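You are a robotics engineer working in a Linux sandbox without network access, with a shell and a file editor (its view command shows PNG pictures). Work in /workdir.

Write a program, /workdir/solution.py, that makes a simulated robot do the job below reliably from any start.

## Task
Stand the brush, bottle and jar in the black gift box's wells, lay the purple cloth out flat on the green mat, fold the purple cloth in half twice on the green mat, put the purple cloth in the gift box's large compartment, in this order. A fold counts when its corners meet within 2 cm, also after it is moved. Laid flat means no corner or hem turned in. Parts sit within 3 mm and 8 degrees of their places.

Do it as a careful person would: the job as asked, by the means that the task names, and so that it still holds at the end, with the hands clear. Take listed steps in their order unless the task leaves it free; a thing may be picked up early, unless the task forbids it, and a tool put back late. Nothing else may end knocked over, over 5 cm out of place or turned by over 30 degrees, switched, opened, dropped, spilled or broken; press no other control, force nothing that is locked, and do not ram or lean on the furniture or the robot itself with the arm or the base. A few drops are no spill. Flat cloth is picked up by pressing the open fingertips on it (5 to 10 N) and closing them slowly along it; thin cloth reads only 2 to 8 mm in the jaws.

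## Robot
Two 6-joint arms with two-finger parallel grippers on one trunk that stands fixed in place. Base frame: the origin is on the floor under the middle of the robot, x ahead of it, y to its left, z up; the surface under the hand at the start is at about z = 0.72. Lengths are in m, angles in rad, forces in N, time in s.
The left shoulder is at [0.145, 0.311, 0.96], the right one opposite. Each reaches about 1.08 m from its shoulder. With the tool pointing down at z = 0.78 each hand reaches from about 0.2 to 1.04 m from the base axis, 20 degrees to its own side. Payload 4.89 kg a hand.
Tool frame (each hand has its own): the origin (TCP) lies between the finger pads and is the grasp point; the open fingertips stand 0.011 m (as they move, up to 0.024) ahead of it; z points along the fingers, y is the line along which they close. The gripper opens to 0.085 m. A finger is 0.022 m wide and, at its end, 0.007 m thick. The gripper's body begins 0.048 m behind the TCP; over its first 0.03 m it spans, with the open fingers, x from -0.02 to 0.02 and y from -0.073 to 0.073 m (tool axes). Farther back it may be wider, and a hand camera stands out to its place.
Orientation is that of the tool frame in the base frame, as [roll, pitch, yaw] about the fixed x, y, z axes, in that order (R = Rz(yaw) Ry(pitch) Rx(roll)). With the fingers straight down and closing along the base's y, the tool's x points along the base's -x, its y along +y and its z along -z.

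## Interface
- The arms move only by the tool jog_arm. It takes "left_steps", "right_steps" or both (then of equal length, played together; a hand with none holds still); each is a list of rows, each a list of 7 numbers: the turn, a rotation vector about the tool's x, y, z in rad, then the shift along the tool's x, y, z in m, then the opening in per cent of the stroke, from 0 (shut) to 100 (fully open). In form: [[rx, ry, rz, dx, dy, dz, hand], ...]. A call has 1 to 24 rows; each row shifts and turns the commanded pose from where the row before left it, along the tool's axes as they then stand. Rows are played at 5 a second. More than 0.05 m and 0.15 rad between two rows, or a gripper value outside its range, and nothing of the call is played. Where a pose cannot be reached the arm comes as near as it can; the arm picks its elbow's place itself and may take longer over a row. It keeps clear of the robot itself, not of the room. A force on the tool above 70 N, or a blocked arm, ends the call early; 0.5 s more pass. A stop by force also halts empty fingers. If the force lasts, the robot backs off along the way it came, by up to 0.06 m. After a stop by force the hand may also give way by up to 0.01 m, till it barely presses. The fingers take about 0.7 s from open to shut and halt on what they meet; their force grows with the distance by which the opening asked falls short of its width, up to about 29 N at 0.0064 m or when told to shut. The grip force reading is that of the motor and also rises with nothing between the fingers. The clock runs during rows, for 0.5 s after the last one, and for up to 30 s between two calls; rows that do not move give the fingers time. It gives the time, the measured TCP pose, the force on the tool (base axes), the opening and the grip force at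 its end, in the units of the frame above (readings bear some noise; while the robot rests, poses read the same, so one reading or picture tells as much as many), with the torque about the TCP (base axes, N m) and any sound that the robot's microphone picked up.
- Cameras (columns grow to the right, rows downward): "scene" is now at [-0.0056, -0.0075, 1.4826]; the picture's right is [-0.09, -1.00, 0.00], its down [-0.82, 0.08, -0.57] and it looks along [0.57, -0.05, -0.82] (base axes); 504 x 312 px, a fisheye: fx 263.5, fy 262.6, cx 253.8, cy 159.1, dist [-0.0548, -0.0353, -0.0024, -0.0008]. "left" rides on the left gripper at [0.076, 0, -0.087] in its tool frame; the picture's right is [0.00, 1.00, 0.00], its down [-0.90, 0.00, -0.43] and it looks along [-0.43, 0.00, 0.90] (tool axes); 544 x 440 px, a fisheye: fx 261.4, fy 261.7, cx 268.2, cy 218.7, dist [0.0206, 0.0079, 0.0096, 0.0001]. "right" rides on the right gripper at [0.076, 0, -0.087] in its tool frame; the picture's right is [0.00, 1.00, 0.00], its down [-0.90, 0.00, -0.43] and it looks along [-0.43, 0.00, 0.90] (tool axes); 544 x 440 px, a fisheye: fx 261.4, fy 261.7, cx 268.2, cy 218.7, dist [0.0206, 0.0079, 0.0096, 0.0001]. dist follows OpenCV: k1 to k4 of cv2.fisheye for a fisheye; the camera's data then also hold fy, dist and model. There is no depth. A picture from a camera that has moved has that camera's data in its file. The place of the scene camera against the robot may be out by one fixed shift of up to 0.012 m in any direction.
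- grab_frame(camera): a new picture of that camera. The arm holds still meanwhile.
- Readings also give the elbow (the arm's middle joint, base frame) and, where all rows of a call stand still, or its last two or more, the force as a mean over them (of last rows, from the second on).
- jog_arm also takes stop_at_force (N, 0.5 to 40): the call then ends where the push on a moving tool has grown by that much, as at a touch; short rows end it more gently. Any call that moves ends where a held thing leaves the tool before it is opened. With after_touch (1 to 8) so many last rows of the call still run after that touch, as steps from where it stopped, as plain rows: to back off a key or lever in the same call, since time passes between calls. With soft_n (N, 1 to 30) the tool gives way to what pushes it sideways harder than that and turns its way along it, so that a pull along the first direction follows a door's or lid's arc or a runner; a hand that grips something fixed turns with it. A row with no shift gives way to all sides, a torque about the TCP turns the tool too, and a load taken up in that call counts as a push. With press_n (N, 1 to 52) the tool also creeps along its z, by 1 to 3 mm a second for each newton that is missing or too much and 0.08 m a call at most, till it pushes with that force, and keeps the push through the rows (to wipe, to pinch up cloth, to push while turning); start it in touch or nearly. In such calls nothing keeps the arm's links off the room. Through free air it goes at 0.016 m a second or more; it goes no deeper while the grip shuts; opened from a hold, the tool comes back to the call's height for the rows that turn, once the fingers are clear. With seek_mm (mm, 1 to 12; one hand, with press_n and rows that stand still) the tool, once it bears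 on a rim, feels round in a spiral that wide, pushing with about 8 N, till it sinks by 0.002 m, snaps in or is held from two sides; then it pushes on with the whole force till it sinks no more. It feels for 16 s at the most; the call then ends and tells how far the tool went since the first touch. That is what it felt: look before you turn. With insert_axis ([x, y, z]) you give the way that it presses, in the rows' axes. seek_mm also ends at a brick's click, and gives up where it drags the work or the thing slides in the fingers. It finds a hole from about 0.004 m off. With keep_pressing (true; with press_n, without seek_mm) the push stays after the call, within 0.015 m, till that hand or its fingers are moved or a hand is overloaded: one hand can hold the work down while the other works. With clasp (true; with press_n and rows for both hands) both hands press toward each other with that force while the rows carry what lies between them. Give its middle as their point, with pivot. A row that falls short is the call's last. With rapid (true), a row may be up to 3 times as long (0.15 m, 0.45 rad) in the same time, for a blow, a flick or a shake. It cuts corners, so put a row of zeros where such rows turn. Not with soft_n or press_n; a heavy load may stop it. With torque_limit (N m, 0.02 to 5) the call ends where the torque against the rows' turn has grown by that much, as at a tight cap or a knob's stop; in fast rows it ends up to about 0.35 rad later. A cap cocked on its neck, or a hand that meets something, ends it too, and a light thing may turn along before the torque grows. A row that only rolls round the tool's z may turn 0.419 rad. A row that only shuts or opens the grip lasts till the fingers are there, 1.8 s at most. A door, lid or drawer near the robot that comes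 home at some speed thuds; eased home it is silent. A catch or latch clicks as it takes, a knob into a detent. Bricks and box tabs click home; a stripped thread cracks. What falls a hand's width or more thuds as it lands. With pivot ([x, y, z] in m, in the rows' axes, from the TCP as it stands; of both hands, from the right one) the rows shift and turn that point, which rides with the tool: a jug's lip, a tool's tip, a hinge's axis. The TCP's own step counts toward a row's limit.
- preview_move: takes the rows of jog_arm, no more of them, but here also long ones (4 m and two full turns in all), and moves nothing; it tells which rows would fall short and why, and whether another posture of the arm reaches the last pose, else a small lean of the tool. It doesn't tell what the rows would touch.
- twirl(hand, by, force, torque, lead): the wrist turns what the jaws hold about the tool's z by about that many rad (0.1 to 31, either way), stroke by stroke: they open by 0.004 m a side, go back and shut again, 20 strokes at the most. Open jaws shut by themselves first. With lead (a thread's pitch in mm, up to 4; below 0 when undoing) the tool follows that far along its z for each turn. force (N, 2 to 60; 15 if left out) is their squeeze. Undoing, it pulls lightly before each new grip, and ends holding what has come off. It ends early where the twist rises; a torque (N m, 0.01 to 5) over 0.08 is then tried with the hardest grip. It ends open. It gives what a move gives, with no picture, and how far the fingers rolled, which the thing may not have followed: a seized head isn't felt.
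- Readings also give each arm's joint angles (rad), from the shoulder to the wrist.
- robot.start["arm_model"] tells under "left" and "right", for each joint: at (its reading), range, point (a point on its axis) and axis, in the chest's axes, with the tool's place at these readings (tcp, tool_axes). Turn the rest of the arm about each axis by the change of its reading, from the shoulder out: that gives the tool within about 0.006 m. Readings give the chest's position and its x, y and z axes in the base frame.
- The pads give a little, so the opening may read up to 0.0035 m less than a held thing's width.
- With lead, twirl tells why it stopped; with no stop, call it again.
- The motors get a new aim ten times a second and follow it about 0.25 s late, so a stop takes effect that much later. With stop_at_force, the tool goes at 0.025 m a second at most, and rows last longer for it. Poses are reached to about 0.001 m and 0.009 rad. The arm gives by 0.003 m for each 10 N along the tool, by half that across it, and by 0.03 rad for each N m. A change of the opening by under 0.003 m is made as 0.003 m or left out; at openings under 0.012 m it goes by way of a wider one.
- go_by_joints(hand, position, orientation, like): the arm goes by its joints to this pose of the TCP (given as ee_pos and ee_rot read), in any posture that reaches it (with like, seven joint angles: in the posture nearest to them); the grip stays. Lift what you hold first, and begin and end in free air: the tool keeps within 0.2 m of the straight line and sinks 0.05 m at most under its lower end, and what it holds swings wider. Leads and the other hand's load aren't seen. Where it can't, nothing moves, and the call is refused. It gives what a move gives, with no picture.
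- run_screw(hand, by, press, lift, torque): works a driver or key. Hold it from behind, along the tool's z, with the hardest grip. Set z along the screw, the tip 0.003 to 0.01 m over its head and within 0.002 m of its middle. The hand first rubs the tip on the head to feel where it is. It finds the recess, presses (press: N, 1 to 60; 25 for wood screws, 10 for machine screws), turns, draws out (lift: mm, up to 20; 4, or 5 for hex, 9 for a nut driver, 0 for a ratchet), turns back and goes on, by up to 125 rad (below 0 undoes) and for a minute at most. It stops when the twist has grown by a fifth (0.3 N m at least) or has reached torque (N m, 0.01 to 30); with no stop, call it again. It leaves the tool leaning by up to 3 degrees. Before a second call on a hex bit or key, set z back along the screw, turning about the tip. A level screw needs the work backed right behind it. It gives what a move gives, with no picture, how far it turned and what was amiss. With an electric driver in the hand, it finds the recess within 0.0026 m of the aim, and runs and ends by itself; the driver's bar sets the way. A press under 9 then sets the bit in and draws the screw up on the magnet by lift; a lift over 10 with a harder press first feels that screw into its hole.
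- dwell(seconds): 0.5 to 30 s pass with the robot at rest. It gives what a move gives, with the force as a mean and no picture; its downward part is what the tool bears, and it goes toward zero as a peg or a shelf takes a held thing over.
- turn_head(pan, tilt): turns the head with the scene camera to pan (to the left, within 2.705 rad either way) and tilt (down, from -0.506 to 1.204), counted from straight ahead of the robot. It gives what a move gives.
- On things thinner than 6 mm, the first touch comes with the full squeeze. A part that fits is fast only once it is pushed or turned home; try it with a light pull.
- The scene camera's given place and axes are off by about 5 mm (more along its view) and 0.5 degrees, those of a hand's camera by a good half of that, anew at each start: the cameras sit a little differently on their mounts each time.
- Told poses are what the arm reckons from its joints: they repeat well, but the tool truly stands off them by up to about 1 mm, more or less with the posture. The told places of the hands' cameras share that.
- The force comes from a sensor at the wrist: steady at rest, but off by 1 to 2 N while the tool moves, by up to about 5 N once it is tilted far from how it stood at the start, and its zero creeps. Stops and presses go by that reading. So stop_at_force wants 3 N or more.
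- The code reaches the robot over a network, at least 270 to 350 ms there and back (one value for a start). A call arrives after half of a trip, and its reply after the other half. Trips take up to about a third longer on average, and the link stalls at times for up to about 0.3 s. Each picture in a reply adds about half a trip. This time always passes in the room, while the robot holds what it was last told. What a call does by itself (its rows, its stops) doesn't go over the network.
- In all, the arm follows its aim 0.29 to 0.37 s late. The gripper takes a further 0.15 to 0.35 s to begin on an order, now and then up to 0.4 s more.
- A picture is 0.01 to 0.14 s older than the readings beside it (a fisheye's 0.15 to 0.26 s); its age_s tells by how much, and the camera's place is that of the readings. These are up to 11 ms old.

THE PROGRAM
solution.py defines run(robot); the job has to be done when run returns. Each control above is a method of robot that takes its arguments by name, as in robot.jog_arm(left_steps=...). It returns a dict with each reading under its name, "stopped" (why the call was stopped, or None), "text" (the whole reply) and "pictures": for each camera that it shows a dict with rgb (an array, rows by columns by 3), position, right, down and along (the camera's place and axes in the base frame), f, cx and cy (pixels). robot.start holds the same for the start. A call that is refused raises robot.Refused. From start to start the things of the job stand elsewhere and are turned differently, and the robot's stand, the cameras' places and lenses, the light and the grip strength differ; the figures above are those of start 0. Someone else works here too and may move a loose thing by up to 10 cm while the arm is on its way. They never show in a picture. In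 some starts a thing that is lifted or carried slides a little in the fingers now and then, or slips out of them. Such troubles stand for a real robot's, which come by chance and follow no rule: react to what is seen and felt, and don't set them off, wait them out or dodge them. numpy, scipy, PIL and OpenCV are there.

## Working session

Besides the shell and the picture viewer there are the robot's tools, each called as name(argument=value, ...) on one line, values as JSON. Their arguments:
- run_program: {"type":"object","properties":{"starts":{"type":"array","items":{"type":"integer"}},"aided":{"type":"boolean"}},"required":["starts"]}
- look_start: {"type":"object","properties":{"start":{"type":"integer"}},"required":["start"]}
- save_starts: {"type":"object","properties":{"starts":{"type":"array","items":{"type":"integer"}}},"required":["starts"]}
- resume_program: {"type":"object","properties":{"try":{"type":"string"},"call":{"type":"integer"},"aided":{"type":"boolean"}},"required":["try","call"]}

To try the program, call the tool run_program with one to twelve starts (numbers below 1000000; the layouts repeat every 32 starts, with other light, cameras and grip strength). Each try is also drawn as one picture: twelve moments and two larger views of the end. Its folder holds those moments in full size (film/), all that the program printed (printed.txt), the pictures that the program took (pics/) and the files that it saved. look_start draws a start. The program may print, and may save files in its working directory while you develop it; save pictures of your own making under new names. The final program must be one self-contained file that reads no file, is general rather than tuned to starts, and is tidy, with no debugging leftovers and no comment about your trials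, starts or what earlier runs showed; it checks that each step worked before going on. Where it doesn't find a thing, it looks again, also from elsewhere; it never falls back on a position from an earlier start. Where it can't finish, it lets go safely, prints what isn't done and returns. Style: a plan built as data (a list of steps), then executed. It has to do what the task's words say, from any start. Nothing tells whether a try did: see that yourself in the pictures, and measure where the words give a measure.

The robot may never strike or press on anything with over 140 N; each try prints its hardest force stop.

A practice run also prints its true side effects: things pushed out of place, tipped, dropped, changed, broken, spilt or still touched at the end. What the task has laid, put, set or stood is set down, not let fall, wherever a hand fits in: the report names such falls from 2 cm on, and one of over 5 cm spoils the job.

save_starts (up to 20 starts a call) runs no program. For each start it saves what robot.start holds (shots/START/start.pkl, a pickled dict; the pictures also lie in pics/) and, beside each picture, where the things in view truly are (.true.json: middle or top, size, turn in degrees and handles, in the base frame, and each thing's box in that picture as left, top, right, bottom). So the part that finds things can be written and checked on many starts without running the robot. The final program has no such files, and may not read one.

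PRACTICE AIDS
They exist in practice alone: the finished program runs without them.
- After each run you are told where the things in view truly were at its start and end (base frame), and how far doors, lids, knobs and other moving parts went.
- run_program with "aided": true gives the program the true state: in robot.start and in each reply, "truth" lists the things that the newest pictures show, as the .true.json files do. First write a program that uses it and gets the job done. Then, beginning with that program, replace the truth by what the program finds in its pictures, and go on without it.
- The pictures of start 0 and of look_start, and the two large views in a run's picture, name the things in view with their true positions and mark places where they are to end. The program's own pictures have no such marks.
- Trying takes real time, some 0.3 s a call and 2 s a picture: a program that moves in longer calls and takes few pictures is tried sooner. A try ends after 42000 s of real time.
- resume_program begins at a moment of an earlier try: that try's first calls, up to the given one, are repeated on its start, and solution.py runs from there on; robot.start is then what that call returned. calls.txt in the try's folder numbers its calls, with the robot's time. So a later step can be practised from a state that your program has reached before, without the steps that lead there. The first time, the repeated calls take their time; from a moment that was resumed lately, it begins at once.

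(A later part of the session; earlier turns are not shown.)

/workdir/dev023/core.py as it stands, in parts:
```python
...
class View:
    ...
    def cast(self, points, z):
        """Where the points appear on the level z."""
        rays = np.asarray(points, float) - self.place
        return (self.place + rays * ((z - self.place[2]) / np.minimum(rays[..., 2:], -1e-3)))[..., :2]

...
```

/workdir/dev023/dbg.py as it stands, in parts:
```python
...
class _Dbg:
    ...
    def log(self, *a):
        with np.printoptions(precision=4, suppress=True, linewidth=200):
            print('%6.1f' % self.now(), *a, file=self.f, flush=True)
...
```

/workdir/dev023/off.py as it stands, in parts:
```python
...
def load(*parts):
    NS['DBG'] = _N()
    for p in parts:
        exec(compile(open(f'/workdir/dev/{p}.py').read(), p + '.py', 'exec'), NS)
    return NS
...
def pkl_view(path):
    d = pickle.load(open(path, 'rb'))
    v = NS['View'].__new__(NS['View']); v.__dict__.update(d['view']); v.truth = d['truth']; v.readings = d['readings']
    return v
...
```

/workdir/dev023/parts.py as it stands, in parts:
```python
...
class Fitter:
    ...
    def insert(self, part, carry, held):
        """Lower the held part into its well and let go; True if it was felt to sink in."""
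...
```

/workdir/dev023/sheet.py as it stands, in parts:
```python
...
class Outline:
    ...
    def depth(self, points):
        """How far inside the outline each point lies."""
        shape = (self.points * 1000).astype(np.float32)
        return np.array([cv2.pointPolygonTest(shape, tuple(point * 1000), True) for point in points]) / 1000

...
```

View /workdir/v/a.png

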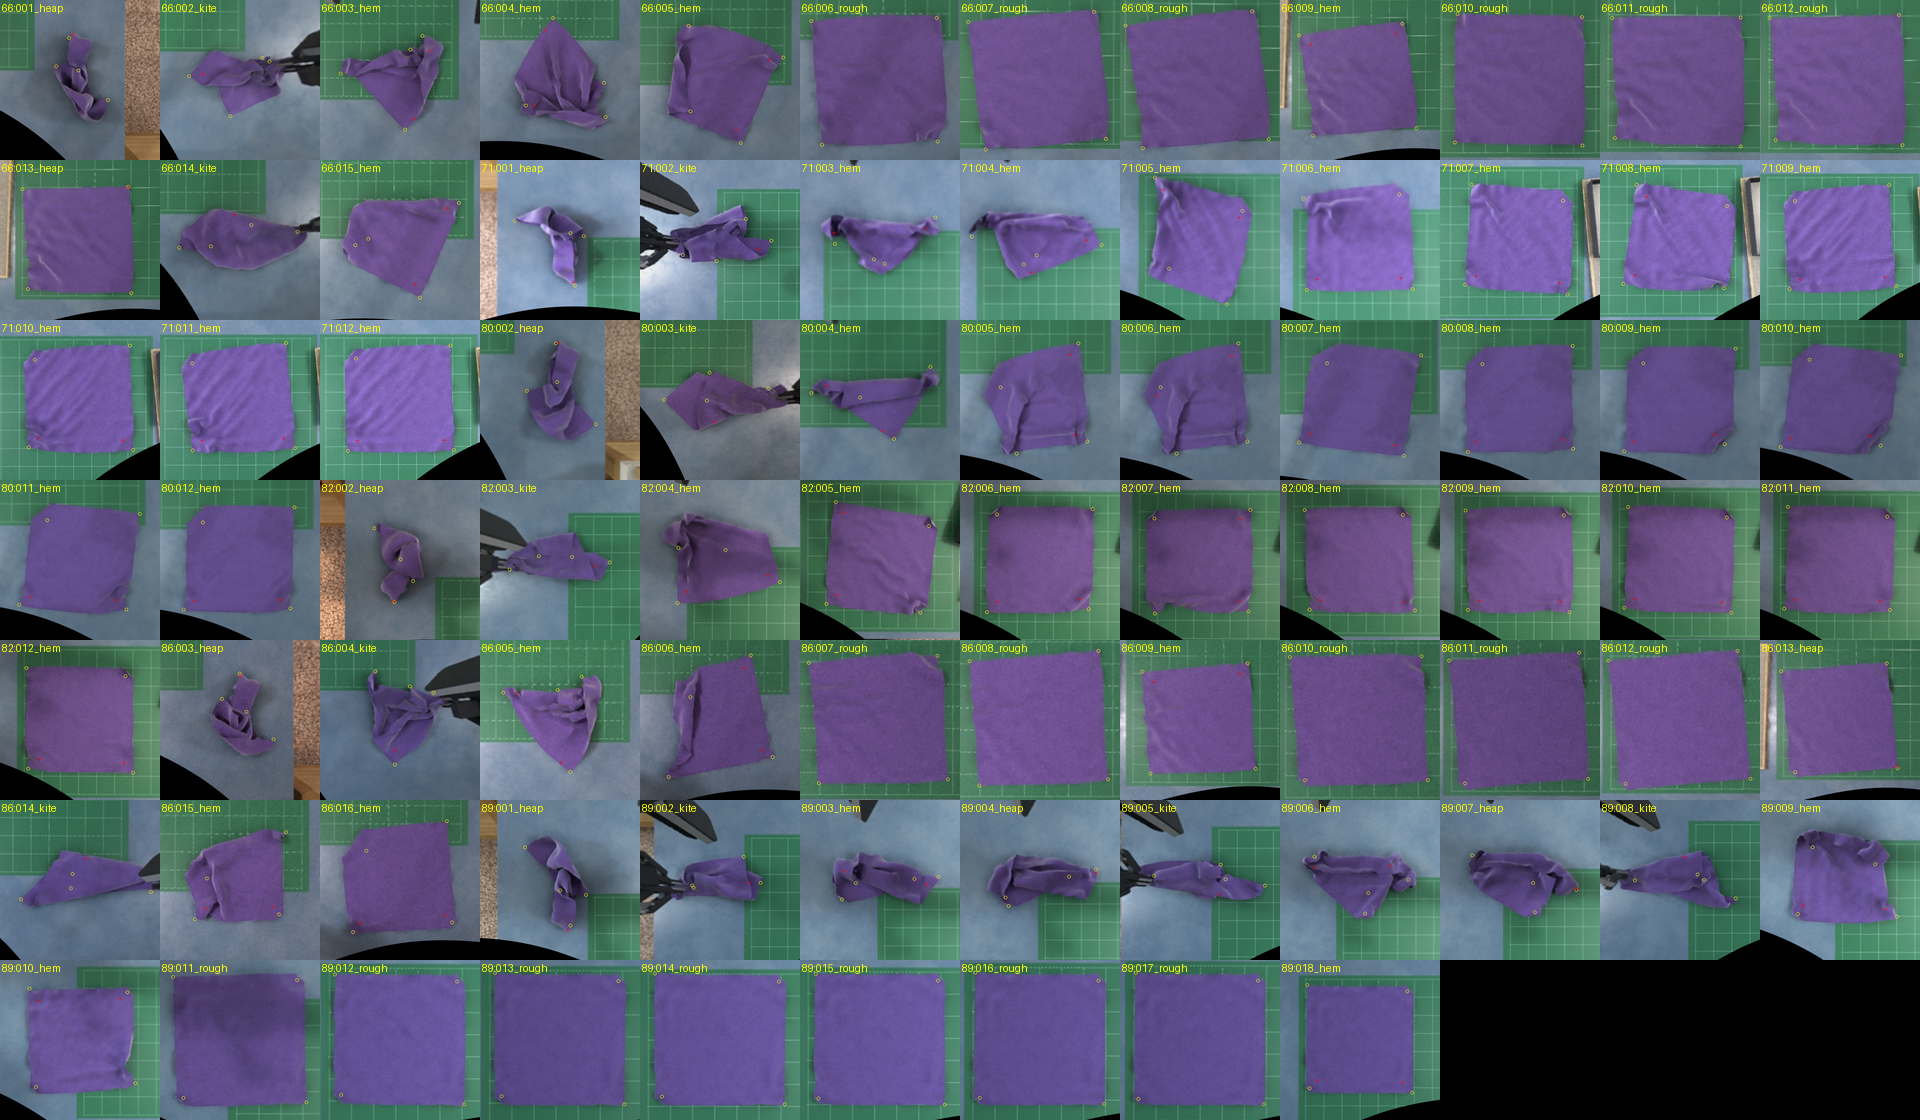

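```bash
cd /workdir; cat > t/trk.py <<'E'
"""per true corner: depth inside the outline / height, * = pinched (distance to the pinch's middle)"""
import sys,re,glob; sys.path.insert(0,'/workdir/dev')
from off import *
N=load('core','things','sheet')
for run in sys.argv[1:]:
  for d in sorted(glob.glob(f'/workdir/runs/{run}_start*'),key=lambda r:int(r.split('start')[1])):
    L=open(d+'/log.txt').read().splitlines()
    pics=[f for f in sorted(glob.glob(d+'/d/*.png')) if re.search('heap|kite|hem|rough|flat',f)]
    st=[m for m in (re.match(r'\s*[\d.]+ (heap|kite|hem|rough|flat) v (\d+) open ([\d.]+)',l) for l in L) if m]
    rows=[[] for _ in range(5)]; last=None
    for m,f in zip(st,pics):
        v=pkl_view(d+'/d/v%03d.pkl'%int(m[2])); c=np.array(v.truth['purple cloth']['own_corners'])
        if not hasattr(v,'tinge'): v.tinge=(0,0)
        o=N['cloth_outline']([v],c[:,:2].mean(0))
        if o is None: continue
        im=np.array(Image.open(f).convert('RGB'))[::-1,::-1].transpose(1,0,2)
        red=(im[...,0]==255)&(im[...,1]==0)&(im[...,2]==0); lab,n=N['ndimage'].label(red,np.ones((3,3)))
        half=0.22 if m[1] in('heap','kite','hem') else 0.18
        P=[o.centre-half+np.argwhere(lab==k+1).mean(0)[::-1]*2*half/360 for k in range(n) if (lab==k+1).sum()>8]
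        dep=o.depth(v.cast(c,0.722))
        if last==m[2]:
            for r in rows: r.pop()
        last=m[2]
        rows[4].append('%s%d'%(m[1][0].upper() if m[1]!='heap' else 'P',float(m[3])*100))
        for k in range(4):
            dist=min([np.linalg.norm(p-c[k,:2]) for p in P],default=9)
            rows[k].append('%d/%d%s'%(round(dep[k]*1000),round((c[k,2]-.72)*1000),'*%d'%round(dist*1000) if dist<0.06 else ''))
        if m[1]=='flat': break
    print(run,d.split('start')[1],' '.join('%-9s'%x for x in rows[4]))
    for k in range(4): print('      ',' '.join('%-9s'%x for x in rows[k]))
E
python t/trk.py 023 022 | cut -c1-170
```

```text
023 65 P24       K28       H41       H75       P42       K39       H55       P53       K37       H52       H60       H82      
       -2/1*20   8/17      7/10      -8/16*35  23/1      -3/10*41  -5/11*32  2/17      -2/1*59   13/11     26/3      61/2     
       19/1      -3/7      -5/1      25/3      12/1*45   37/4      43/38     43/39     -3/10*42  -5/8      -4/9      -5/9*37  
       -5/1      -3/1*41   -5/1*45   -3/1      -2/29     17/14     16/2      17/2      -2/4      -4/4*41   -6/6*40   -7/5*41  
       -2/1      36/2*46   -4/2*38   -5/1*40   11/4      11/4*31   -4/3*39   -4/2*5    11/15     30/2      -5/5*39   -4/1     
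023 66 P18       K31       H41       H55       H79       R93       R97       R96       H96       R97       R95       R96       P96       K41       H66      
       -2/1*14   3/2       -11/5*46  -13/34    30/13     -5/2      -5/1      -6/1      -6/1*41   -5/1      -6/1      -6/1      -6/1      21/1*54   60/1     
       17/1      -5/24     -4/1*52   -3/13     -4/11*36  -5/6      -5/6      -4/8      -5/8      -5/8      -5/6      -6/6      -7/6      -3/9      32/1     
       -3/1      -2/1*39   -6/2      -6/1*39   -5/2*40   -3/2      -5/9      -5/1      -6/1      -6/5      -5/1      -5/1      -5/1      32/4      -3/1*38  
       -3/30     -3/2      -3/3*39   6/1*23    0/1       -5/15     -5/13     -5/13     -4/13*33  -5/9      -5/9      -5/10     -5/10*2   6/1       -4/10*35 
023 67 P20       K38       K48       H44       H80       R94       H94       R97       R98       F98      
       -11/5     -5/22     -4/1      -5/3*39   -2/1      -5/1      -4/1      -6/2      -6/2      -6/2     
       19/1      18/1      70/1      -2/3*38   -3/2*37   -7/4      -6/4*41   -7/3      -8/3      -8/3     
       -4/1*6    -13/9     -6/11     -6/4      -8/1*44   -6/1      -5/1*41   -6/1      -6/1      -6/1     
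       -5/10     40/1      28/1      -4/5      -3/5      -2/3      -3/3      -2/3      -3/4      -3/4     
023 68 P21       K33       H38       H90       R98       R98       R100      F100     
       5/1*19    -4/2      -4/2      -6/1*41   -5/1      -5/1      -5/1      -6/1     
       16/1      -4/12     -4/1*38   -5/6*37   -3/5      -5/5      -5/5      -5/5     
       -5/2      9/35*24   -7/16*24  -4/1      -4/2      -4/3      -5/3      -5/3     
       -4/1      -4/1      -6/1*42   2/1       -5/1      -4/1      -4/1      -4/1     
023 71 P18       K30       H33       H46       H81       H93       H93       H89       H94       H95       H94       H96      
       -13/11*10 2/6       -14/19*31 -10/24    -9/8*41   -4/1      -8/2      -7/1*43   -5/4*39   -4/7*37   -4/5*38   -5/5*39  
       19/1      -6/1      21/10     44/6*50   16/2*21   16/1      15/1      14/1      16/1      17/1      16/1      16/1     
       -7/3      -6/3*42   -5/1*41   -8/1*44   -7/1      -8/1*43   -6/1*39   -11/1     -6/1      -7/1      -7/1      -6/1     
       -5/1      6/18      27/1      33/1*31   38/1      -5/1*41   -3/1*39   -4/1*39   -5/1*40   -4/1*39   -4/1*40   -4/1*39  
023 74 P19       K32       H49       R95       R96       R99       F99      
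       -4/1*24   -10/13    2/8       -5/22     -6/20     -4/9      -4/9     
       34/1      4/14      34/1*53   0/13      0/13      -6/14     -7/14    
       -2/1      -2/5*39   -10/2*45  -4/1      -6/1      -5/1      -5/1     
       -3/5      -2/4      -4/5*37   -3/2      -5/2      -6/2      -6/2     
023 77 P19       K56       H56       H79       H93       H95       R99       R99       F99      
       -13/6     -3/1      3/3*42    18/23     -7/1*43   -5/1      -7/6      -7/6      -7/6     
       42/1      2/1       -4/2*38   -1/1*31   17/1      -3/12*34  -5/11     -6/10     -6/10    
       -2/4*4    -11/6     -3/21     -5/3*39   -3/4      -4/6*38   -3/4      -4/5      -4/5     
       -1/1      42/1      -3/10*47  7/4       -3/3*38   -1/3      -4/3      -4/4      -4/4     
023 80 P30       K35       H38       H76       H76       H95       H95       H95       H93       H95       H96      
       -4/2*6    -5/10     -7/1      -7/4*40   -6/4*39   -6/3      -6/4      -5/3      -5/1      -5/1      -5/1     
       23/1      66/1      -2/1*37   -4/1*39   -4/1      -3/1*38   -3/1*38   -4/1*39   -4/1*39   -3/4*38   -2/1*38  
       -3/1      -3/1      -12/5*46  -6/6      -6/6      -4/5*38   -2/5*36   -3/3*37   -3/4*37   -3/4*37   -3/5*36  
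       -3/1      -6/16     43/1      35/1      35/1*25   32/1      28/1      28/1      27/1      27/1      27/1     
023 82 P20       K28       H62       H90       H95       H91       H95       H95       H95       H97       H96      
       -3/2*3    -2/1      -6/6      -8/15*36  -6/3*40   -4/1      -6/2      -6/2      -6/3      -6/2      -6/3     
       35/1      31/1      -3/1*38   -5/3*39   -3/1*38   -3/2*38   -5/2*40   -4/2*40   -5/2*39   -5/3*39   -5/2*41  
       -4/1      -4/1*40   -3/1*38   -12/15    -7/14     -7/14*35  -4/4*37   -3/5*37   -4/4*39   -4/6*37   -4/7*37  
       -2/9      38/12     71/1      1/20      0/20      0/21      -1/21     -1/21     0/21      -1/21     -1/21    
023 86 P22       K35       H45       H79       R94       R97       H97       R97       R97       R98       P98       K37       H62       H94      
       -6/5*6    -27/1     -12/9     -5/1*40   -5/1      -6/1      -5/1*41   -6/1      -5/1      -6/1      -5/1      -3/8      -3/2*41   -3/19*30 
       9/1       -11/4     -7/4      42/1      -4/1      -4/1      -5/1      5/1       6/1       6/1       6/1       29/1      6/1*26    6/1*28   
       -4/9      -14/15    -6/13*37  -2/10     -5/7      -6/7      -4/7      -5/7      -5/4      -6/3      -4/3*4    -21/1     -15/4     -6/4     
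       -2/2      -3/2*40   -2/3*37   -3/6*37   -5/2      -6/9      -4/9*36   -6/3      -6/7      -6/8      -5/8      57/1*56   54/1      40/1     
023 89 P21       K24       H31       P33       K28       H38       P40       K33       H68       H91       R99       R97       R98       R99       R98       R99       H98
       2/1*15    17/10     50/7*45   12/7      -7/10     16/1      0/1*5     18/9      43/4      -10/10*41 -6/6      -8/6      -7/6      -8/6      -6/6      -8/6      -7/
       11/1      22/1      0/24      -1/23     -4/10     10/1      7/1       39/31     1/23*27   7/11      6/11      6/11      5/11      5/11      -2/17     0/17      -2/
       -4/1      -3/1*33   -3/1*39   -5/3*10   8/7       -3/1*29   -11/9     -4/5      -5/1*38   -5/1      -4/4      -4/4      -4/4      -5/4      -5/3      -4/2      -3/
       -3/23     -4/2      23/1*36   34/1      13/39*44  43/1      55/1      50/17*60  17/19     6/1*27    7/1       6/1       6/1       6/1       7/1       6/1       7/1
023 95 P19       K39       H76       R94       R96       R97       F97      
       -2/1      -4/1*37   -5/3*40   -4/2      -5/6      -5/6      -5/6     
       27/1      -5/3      -5/1*40   -5/2      -6/2      -5/2      -5/2     
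       -6/1*6    -5/12     -4/1      -4/1      -5/1      -5/1      -5/1     
       -3/25     -6/1      101/1     -5/1      -5/1      -4/1      -4/1     
022 32 P18       K38       P42       K38       H42       P45       K43       P39       K33       H45       H91       R95      
       -3/1*11   -47/13    -6/8*53   -18/22    -9/52*7   -12/33    -21/14    -6/2*6    -34/1     -2/3      -4/5      -5/5     
       11/1      22/1*25   -1/8      5/27*30   -4/34*27  16/11     44/1      -5/1      -3/1      -3/1*38   -3/3*39   -3/6     
       -6/10     -2/4      -5/3      -3/5      -6/5      -6/2      -4/3      -4/11     -4/1      -7/1*36   -4/1*40   -3/1     
       -2/10     49/26     -4/8      22/28     -4/1      3/1       30/8      31/1      30/1      26/2      30/1      5/1      
022 37 P23       K51       R93       R98       R98       R98       F98      
       -9/5      -3/3      -2/1      -4/1      -4/1      -4/1      -3/1     
       54/1      44/1      -1/1      -4/1      -4/1      -4/1      -4/1     
       -3/1*4    -6/13     -5/1      -7/1      -5/1      -5/1      -6/1     
       0/1       -5/1*50   -4/3      -5/7      -6/7      -5/7      -5/7     
022 38 P20       K56       H72       R98       R97       R97       R99       F99      
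       -8/5      -4/1      -6/1*36   -6/3      -5/3      -6/3      -6/3      -7/3     
       24/1      55/3      77/1      -5/1      -5/1      -5/1      -5/1      -5/1     
       -2/2*5    -5/3      -5/9      -8/3      -9/4      -8/4      -7/3      -7/3     
       -2/31     70/1      -4/5*32   -5/2      -6/2      -5/2      -6/2      -6/2     
022 40 P24       K30       H43       R94       R97       P35       K48       H49       R95       R98       R98       F98      
       -21/46*10 -69/64    -6/17*29  -4/1      -5/1      53/10     30/4*30   24/1      -5/1      -5/1      -5/1      -5/1     
       52/1      27/14     -5/1      -5/6      -7/6      24/19     -4/1      7/1       -7/14     -6/15     -6/14     -6/14    
       -3/1      5/1*24    -1/2      -6/6      -5/2      -3/1      -3/6      -3/7*40   -3/8      -4/8      -4/7      -5/7     
       -3/1      44/1      -2/22*37  -3/18     -4/21     -3/10*3   -14/3     -5/1*35   -4/4      -6/4      -5/6      -5/6     
022 41 P18       K35       H38       H65       R95       R97       F97      
       -2/1*21   8/38      13/16*31  -8/23     -5/1      -5/1      -5/1     
       25/1      -3/14     -5/11     87/1      -6/6      -6/5      -6/5     
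       -12/5     -4/1*35   -7/1*36   -5/3*34   -4/2      -6/2      -7/2     
       -3/1      -4/3      4/1       -4/17*27  -4/13     -4/14     -5/14    
022 43 P21       K28       H42       H81       R94       R96       R96       R96       F96      
       -3/1*17   2/3       -10/1     -8/5*41   -7/6      -7/6      -8/5      -7/5      -7/5     
       30/1      28/1      52/1*51   12/7      1/11      -4/13     -4/13     -3/13     -4/13    
       -5/14     -3/14*36  10/1*20   -3/5      -5/13     -6/9      -5/9      -4/9      -5/9     
       -3/1      1/9       -3/2*36   -4/2*38   -7/4      -8/5      -7/4      -7/4      -7/4     
022 44 P26       K34       H35       H83       R97       R97       R100      R99       F99      
       -3/1*15   8/17      31/15     -9/20*34  -4/1      -5/1      -5/1      -5/1      -4/1     
       29/1      32/3      -3/8*37   -2/10     -3/9      -3/9      -4/9      -3/9      -3/9     
       -3/6      -4/1*34   -6/3*33   9/1       -5/1      -6/1      -5/1      -5/1      -5/1     
       -2/1      12/3      52/1*58   -6/4*40   -5/1      -7/1      -8/1      -7/1      -7/1     
022 46 P20       K28       H43       P42       K38       H59       H89       H88       K54       P64       K63       H82      
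       -2/1*10   2/17      33/26*50  19/17     14/39     -4/32     -11/12*40 -6/6      90/1      52/1      54/2*53   38/1     
       25/1      -6/22     42/8      40/1      -4/3*23   48/8      2/1       21/1      9/1       44/4      9/1       23/1     
       -4/1      -5/1*30   -4/1      -4/3      -1/4      -4/1*33   -3/1      -5/1*41   94/1      -4/1      92/1      -6/1*40  
       -2/3      11/1      -5/13     -4/11     42/4      -4/10*32  -6/2*42   -4/4*39   -2/3      -4/4*3    -6/8      -5/6*39  
022 47 P21       K25       H36       H88       R97       R97       R98       F98      
       -2/1*15   20/11     -8/8*33   -9/28     -5/4      -5/4      -6/4      -6/4     
       25/1      3/24      35/2*32   -3/2*38   -6/3      -6/3      -7/4      -6/4     
       -3/1      -5/1*30   12/1      -5/1*41   -6/1      -6/1      -6/1      -6/1     
       -3/1      4/4       -2/5*36   -4/1      -5/3      -6/3      -5/3      -4/3     
022 49 P27       K26       H38       H67       H89       R95       R97       R98       R97       H97       R96       R98       R95       R97      
       -2/1*8    4/17      -1/7*27   -4/16     -2/3*36   -1/1      -3/1      -3/1      -3/1      -3/1      -3/1      -2/1      -3/1      -3/1     
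       26/1      2/1       26/1*48   19/1      -4/1*39   -4/3      -6/4      -6/4      -5/3      -5/3      -5/4      -5/3      -4/5      -4/4     
       -8/21     -3/1*32   -6/1      -6/1*36   2/1       -7/6      -8/2      -9/3      -9/3      -8/2*44   -7/4      -8/5      -8/7      -8/6     
       -3/1      6/12*44   -2/7*37   8/1*18    6/1       5/1       5/1       5/1       6/1       5/1*28    5/1       5/1       6/1       5/1      
022 53 P23       K33       H36       R92       R94       R97       R95       F95      
       -3/1*18   12/10     28/28     -7/16     -5/8      -5/8      -6/8      -6/8     
       15/1      14/3      -4/2*37   -4/3      -4/3      -3/4      -5/4      -5/4     
       -3/5      -5/1*36   -4/1*35   -5/2      -5/2      -6/3      -5/2      -4/2     
       -3/1      29/15     33/1*43   -7/30     -8/24     -7/24     -5/24     -5/24    
022 83 P28       K36       H55       R97       R97       R98       R99       H98       R97       R98       R98       R98       R100      F100     
       -10/7*8   -4/12     -6/1      -5/2      -5/1      -4/2      -5/3      -4/2      -3/2      -5/1      -4/1      -5/2      -5/2      -5/2     
       29/1      0/25*34   -2/1*37   -2/1      -4/1      -5/1      -4/1      -3/1*38   -3/1      -6/1      -5/1      -4/3      -4/4      -3/4     
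       -3/1      -7/1      -5/1*35   -4/1      -3/1      -4/1      -3/1      -4/1*40   -3/1      -5/1      -3/1      -5/1      -4/1      -3/1     
       -3/1      1/26*32   -4/1      -6/4      -6/3      -5/3      -6/3      -6/3      -7/3      -6/4      -6/4      -6/4      -6/4      -6/4     
```

```bash
cd /workdir; grep -B7 -A3 "each other" runs/023_start65/log.txt runs/023_start80/log.txt | cut -c1-260; grep -B8 -A8 "stopped" runs/023_start68/log.txt | cut -c1-220 | head -50; grep -A14 "rough v" runs/023_start66/log.txt | grep -v "press\|nip\|taut\|span" | cut -c1-200 | head -60
```

```text
runs/023_start65/log.txt- 716.9      taut right opening 0.004 [[-43, 69, 0], [-56, 84, -134]]
runs/023_start65/log.txt- 732.1      unpinch [('left', array([-0.5,  0.1,  0.4]), np.float64(0.0098)), ('right', array([0.4, 0.8, 1.5]), np.float64(0.0036))]
runs/023_start65/log.txt- 743.2      best hem 3.16 idle 0 (-1.49, array([ 1., -0.]), np.float64(2.55))
runs/023_start65/log.txt- 743.2 hem v 79 open 0.55 top 38 sides [187 119 177 185] dg [255 210] [[-47, 73, 11], [-102, -104, 38], [-215, -118, 2], [-231, 58, 3]]
runs/023_start65/log.txt- 743.2      seen 0.56 [175 250 225 223] gaps [ 5 11  4  5] [ 5 34  4  5] flaw 114.3
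runs/023_start65/log.txt- 762.5      press (7, 0.085, 0.0) [('left', [-1.8, -0.4, 7.0], [0.03, -0.07, 0.04], 0.0024, 0.002), ('right', [1.3, 1.5, 10.2], [0.11, -0.06, -0.03], 0.0057, 0.0032)]
runs/023_start65/log.txt- 764.1      nip [('left', [-1.31, 0.03, -0.1], 0.002, 6.7), ('right', [-0.7, -0.19, 0.16], 0.0024, 40.7)]
runs/023_start65/log.txt: 764.1 TROUBLE the arms would get in each other's way
runs/023_start65/log.txt- 780.5 heap v 80 open 0.53 top 39 sides [157 120 175 141] dg [210 210] [[-89, 51, 17], [-101, -104, 39], [-215, -116, 2], [-229, 58, 2]]
runs/023_start65/log.txt- 780.5      seen 0.54 [177 236 220 221] gaps [ 5 10 18  6] [ 5 24 18  6] flaw 115.0
runs/023_start65/log.txt- 794.5      press (7, 0.085, 0.0) [('right', [0.2, 0.2, 2.9], [-0.05, 0.09, -0.01], 0.0018, 0.0024)]
 257.9 STEP stand the jar in its well 0 real 732
 271.5 measure jar 0.96 [-0.4  0.2 -0.5] 0 0
 271.5 carry jar True 0.28 right [ 0.3433 -0.3535  0.7642 -0.2618 -0.1545  0.0414] [ 0.4472 -0.4889  0.7727 -1.5303 -0.0067  0.1598] 0.048
 287.1 box 0.96 [-0.4 -1.3 -0. ] 0.4 tilt 0.0
 293.8 still there 0.96 [ 0.6116 -0.2675]
 301.1 down [ 0.3493  0.1154 -0.6415] [0.3, 0.0, 0.7]
 303.6 gripped 0.0 31.8 [-0.4058  0.2019  0.5843]
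 303.6 TROUBLE the fingers missed the jar
 305.4 stopped stopped in row 5 (right hand): the force on the tool passed its limit at 70 N (the readings are from after the stop); the commande
 309.8 STEP stand the jar in its well 1 real 872
 324.6 measure jar 0.74 [ 0.3  0.4 -1.9] 0 0
 338.4 measure jar 0.96 [-0.   0.2 -0.6] 0 0
 338.4 carry jar True 0.16 right [ 0.3586 -0.4091  0.7641  0.2618 -0.1545 -0.0414] [ 0.4474 -0.4891  0.7727 -1.4842 -0.0138  0.1595] 0.048
 353.6 box 0.98 [-0.3 -1.  -0. ] 0.4 tilt 0.0
 359.2 still there 0.97 [0.4347 0.1012]
 366.6 down [ 0.1041 -0.0297 -0.1286] [-0.4, -0.4, 0.5]
 369.5 gripped 0.028 38.2 [-0.1122 -0.0556  0.1122]
--
 496.5 hem v 67 open 0.38 top 43 sides [145 193 264 107] dg [268  78] [[173, -167, 2], [86, -51, 1], [208, 98, 16], [73, -128, 1]]
 496.5      seen 0.37 [272   9 321 130] gaps [12  3 -2 -9] [12  8 10 -1] flaw 305.1
 517.3      press (7, 0.085, 0.0) [('left', [0.2, 0.5, 6.6], [-0.08, -0.13, 0.01], 0.0023, 0.0028), ('right', [-0.4, -2.5, 7.6], [0.01, 0.03, -0.01], 0.0028, 0.002)]
 519.0      nip [('left', [0.26, 0.01, -0.0], 0.0028, 5.5), ('right', [2.93, 0.0, -0.0], 0.002, 39.8)]
 525.5      span 0.177 0.201
 525.5      taut left opening 0.0028 [[-5, 7, -40], [10, -213, -2]]
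 525.5      taut right opening 0.002 [[10, -12, -1], [-5, 208, -39]]
 542.6      unpinch [('left', array([-1.4, -0.5,  8.6]), np.float64(0.0017)), ('right', array([1.5, 0.3, 6.5]), np.float64(0.0018))]
 544.0 stopped stopped in row 1 (left hand): the held thing left the tool; the commanded pose is now the measured one
 553.5      best hem 0.35 idle 0 (0.38, array([1., 0.]), np.float64(0.3))
 553.5 hem v 69 open 0.9 top 19 sides [285 272 259 262] dg [406 353] [[196, -131, 1], [90, 133, 6], [-168, 48, 1], [-60, -187, 1]]
 553.5      seen 0.92 [264 287 282 275] gaps [ 0 -1  9 21] [ 0 -1  9 21] flaw 37.4
 570.5      press (7, 0.085, 0.0) [('left', [1.9, 1.3, 8.1], [0.02, -0.03, -0.02], 0.0013, 0.0), ('right', [0.3, -2.6, 6.7], [0.02, -0.1, 0.0], 0.0018, 0.0024)]
 572.2      nip [('left', [-1.13, 0.0, -0.0], 0.0, 32.2), ('right', [0.42, 0.0, 0.0], 0.0024, 39.9)]
 582.9      press (9, 0.085, 0.0) [('left', [2.5, 0.8, 9.0], [-0.05, -0.07, -0.01], 0.0018, 0.0032)]
 585.4      nip [('left', [-1.13, -0.01, -0.0], 0.002, 40.2)]
 591.7      span 0.183 0.217
 608.1 rough v 63 open 0.93 top 16 sides [279 260 278 282] dg [393 385] [[-166, 113, 2], [-444, 91, 6], [-440, -169, 2], [-162, -169, 15]]
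 608.1      seen 0.98 [284 280 293 289] gaps [ 9 17  8  9] [ 9 17  8  9] flaw 25.8
 608.1      slide [0.2628 0.0731] -0.04 0.0 0.3199999999993612
 639.3 rough v 66 open 0.97 top 13 sides [290 272 287 284] dg [407 395] [[78, 177, 1], [-210, 141, 6], [-188, -130, 9], [98, -106, 13]]
 639.3      seen 1.0 [288 290 287 291] gaps [7 9 4 5] [7 9 4 5] flaw 12.9
 646.5      heights v 68 [ 5.  8. 10. -0.] true [ 6.  9. 13.  1.] gaps [7. 9. 4. 5.] true [ 4.  7.  5. -1.]
 646.5      iron 2 1 0.3
 665.4      unpinch [('right', array([ 0. , -0.1,  0.5]), np.float64(0.0035)), ('left', array([ 0.2, -1.7,  4.9]), np.float64(0.0005))]
 676.4 rough v 69 open 0.96 top 13 sides [279 284 291 287] dg [411 394] [[53, 197, 1], [-223, 161, 8], [-206, -122, 1], [82, -88, 13]]
 676.4      seen 0.99 [284 291 290 282] gaps [-2  8  6  5] [-2  8  6  5] flaw 10.7
 683.7      heights v 71 [ 6. -0. 10. -2.] true [ 8.  1. 13.  1.] gaps [-2.  8.  6.  5.] true [-3.  3.  7. -1.]
 683.7      best hem -0.46 idle 0 (-0.12, array([1.  , 0.01]), np.float64(0.35))
 683.7 hem v 71 open 0.96 top 13 sides [279 284 291 287] dg [411 394] [[53, 197, 1], [-223, 161, 8], [-206, -122, 1], [82, -88, 13]]
 683.7      seen 0.99 [284 291 290 282] gaps [-2  8  6  5] [-2  8  6  5] flaw 10.7
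 723.1      unpinch [('left', array([-0.2, -3. ,  4.4]), np.float64(0.0069)), ('right', array([-0.5,  1. ,  4.4]), np.float64(0.0019))]
 733.2 rough v 73 open 0.97 top 16 sides [289 287 289 280] dg [408 402] [[116, 162, 1], [-173, 171, 8], [-183, -116, 5], [106, -118, 9]]
 733.2      seen 1.0 [288 287 285 290] gaps [6 4 6 1] [6 4 6 1] flaw 7.9
 740.4      heights v 75 [2. 6. 0. 4.] true [5. 9. 1. 8.] gaps [6. 4. 6. 1.] true [ 2.  3. -0. -2.]
 740.4      iron 2 0 0.35
 759.7      unpinch [('right', array([0.3, 0.4, 1.1]), np.float64(0.0043)), ('left', array([-1.5,  0.4,  6.4]), np.float64(0.0012))]
 771.3 rough v 76 open 0.95 top 17 sides [270 284 290 289] dg [409 392] [[95, 189, 1], [-175, 186, 6], [-197, -97, 1], [93, -100, 9]]
 771.3      seen 0.98 [280 292 294 275] gaps [-1 11  6  9] [-1 11  6  9] flaw 20.8
 778.6      heights v 78 [ 4.  0.  4. -0.] true [6. 1. 9. 1.] gaps [-1. 11.  6.  9.] true [-4.  5.  4.  1.]
 778.6      iron 2 3 0.58
 794.7      unpinch [('left', array([-1.5, -4.2,  4.2]), np.float64(0.0051)), ('right', array([-0.3,  1. ,  2.4]), np.float64(0.0027))]
 804.5 rough v 79 open 0.96 top 15 sides [275 285 293 291] dg [414 395] [[97, 197, 1], [-178, 186, 6], [-192, -99, 1], [101, -94, 10]]
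 804.5      seen 0.98 [281 291 293 277] gaps [-1  9  3  3] [-1  9  3  3] flaw 16.5
 811.7      heights v 81 [ 2. -0.  6. -1.] true [ 6.  1. 10.  1.] gaps [-1.  9.  3.  3.] true [-5.  4.  2. -4.]
 811.7      best hem -0.55 idle 0 (-0.02, array([1.  , 0.01]), np.float64(0.19))
 811.7 heap v 81 open 0.96 top 15 sides [275 285 293 291] dg [414 395] [[97, 197, 1], [-178, 186, 6], [-192, -99, 1], [101, -94, 10]]
 811.7      seen 0.98 [281 291 293 277] gaps [-1  9  3  3] [-1  9  3  3] flaw 16.5
 846.9 kite v 82 open 0.41 top 38 sides [208  87 242 129] dg [126 329] [[-242, -176, 1], [-302, 23, 9], [-300, -64, 4], [-262, -303, 1]]
 846.9      seen 0.45 [146 279 135 253] gaps [ -7 -25  18   4] [36  1 18  4] flaw 259.7
 846.9      kite length 0.326
```

```bash
cd /workdir; cat t/nips.py; python t/nips.py 022 023 | cut -c1-250
```

```text
import sys,re,glob,ast
import numpy as np
for run in sys.argv[1:]:
  for d in sorted(glob.glob(f'/workdir/runs/{run}_start*'),key=lambda r:int(r.split('start')[1])):
    L=open(d+'/log.txt').read().splitlines(); step=''; how=''; op=''
    for l in L:
        r=l[7:].strip() if len(l)>7 else ''
        if r.startswith('STEP'): step='F2' if 'again' in r else 'F1' if 'in half' in r else ''
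        if r.startswith('take fold'): how=r[10:]
        if r.startswith('press'):
            m=re.findall(r"\('(\w+)', \[([^\]]*)\]",r); op=r[6:r.index(')')+1]+' Fz '+' '.join(x[1].split(',')[2].strip() for x in m)
        if r.startswith('pinched') and not r.startswith('pinched3') and step:
            m=re.search(r'(\[[\d., ]*\]) (\[\[.*\]\])',r)
            if m:
                c=np.array(ast.literal_eval(m[2]))
                print(run,d.split('start')[1].rjust(2),step,how or op,m[1],sorted(c[:,0].tolist()))
        if r.startswith('TROUBLE') and step and 'missed' in r: print(run,d.split('start')[1].rjust(2),step,how or op,'MISSED')
022 37 F1 0.046 (7, 0.026, 0.0045) 0.36 [0.002, 0.002] [-130, -124, 130, 132]
022 37 F2 0.05 (10, 0.026, 0.0078) 0.7 [0.0032, 0.0052] [-131, -129, 117, 125]
022 38 F1 0.046 (7, 0.026, 0.0045) 0.18 [0.0024, 0.0024] [-128, -125, 127, 131]
022 38 F2 0.05 (10, 0.026, 0.0078) 0.65 [0.002, 0.0032] [-119, -115, 130, 138]
022 40 F1 0.046 (7, 0.026, 0.0045) 0.34 [0.0029, 0.0025] [-130, -126, 125, 128]
022 40 F2 0.05 (10, 0.026, 0.0078) 0.7 [0.0021, 0.0051] [-131, -130, 124, 132]
022 41 F1 0.046 (7, 0.026, 0.0045) 0.17 [0.0024, 0.0024] [-131, -130, 128, 129]
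022 41 F2 0.05 (10, 0.026, 0.0078) 0.65 [0.0096, 0.0035] [-133, -128, 104, 131]
022 43 F1 0.046 (7, 0.026, 0.0045) 0.36 [0.0023, 0.0023] [-129, -127, 126, 129]
022 43 F2 0.05 (10, 0.026, 0.0078) 0.64 [0.0043, 0.0047] [-133, -130, 102, 114]
022 44 F1 0.046 (7, 0.026, 0.0045) 0.17 [0.0024, 0.0024] [-131, -128, 129, 133]
022 44 F2 0.05 (10, 0.026, 0.0078) 0.65 [0.0036, 0.0036] [-123, -98, 129, 131]
022 47 F1 0.046 (7, 0.026, 0.0045) 0.61 [0.002, 0.0023] [-129, -129, 129, 130]
022 47 F2 0.05 (10, 0.026, 0.0078) 0.68 [0.0033, 0.004] [-118, -115, 124, 128]
022 47 F2 0.05 (10, 0.026, 0.0078) 0.68 [0.0033, 0.005] [-113, -112, 109, 114]
022 47 F2 0.05 (10, 0.026, 0.0078) 0.76 [0.0036, 0.0043] [-113, -112, 109, 114]
022 47 F2 0.05 (10, 0.026, 0.0078) 1.29 [0.0033, 0.005] [-112, -111, 107, 115]
022 53 F1 0.046 (7, 0.026, 0.0045) 0.18 [0.002, 0.002] [-128, -122, 130, 130]
022 53 F2 0.05 (10, 0.026, 0.0078) 0.64 [0.0036, 0.0036] [-124, -111, 125, 126]
022 83 F1 0.046 (7, 0.026, 0.00225) 0.9 [0.0024, 0.0024] [-129, -127, 114, 131]
022 83 F2 0.05 (10, 0.026, 0.0078) 0.89 [0.0043, 0.0105] [-134, -128, 116, 135]
022 83 F2 0.05 (10, 0.026, 0.0078) 0.85 [0.0041, 0.0105] [-130, -126, 115, 133]
023 67 F1 0.046 (7, 0.026, 0.0045) 0.42 [0.0024, 0.0024] [-133, -131, 127, 128]
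023 67 F2 0.045 (12, 0.026, 0.0084) 0.7 [0.0027, 0.002] [-149, -131, 129, 130]
023 68 F1 0.046 (7, 0.026, 0.0045) 0.17 [0.002, 0.0028] [-130, -129, 129, 130]
023 68 F2 0.045 (12, 0.021, 0.0084) 0.64 [0.004, 0.0032] [-118, -105, 129, 129]
023 74 F1 0.046 (7, 0.026, 0.0045) 0.33 [0.0024, 0.0024] [-132, -129, 124, 126]
023 74 F2 0.045 (12, 0.026, 0.0084) 0.69 [0.0049, 0.0038] [-127, -127, 124, 131]
023 77 F1 0.046 (7, 0.026, 0.0045) 0.18 [0.0024, 0.0024] [-125, -123, 130, 131]
023 77 F2 0.045 (12, 0.021, 0.0084) 0.65 [0.0041, 0.0041] [-131, -128, 125, 128]
023 95 F1 0.046 (7, 0.026, 0.0045) 0.19 [0.0023, 0.0023] [-132, -109, 129, 140]
023 95 F2 0.045 (12, 0.026, 0.0084) 0.65 [0.0108, 0.0023] [-139, -116, 117, 134]
```

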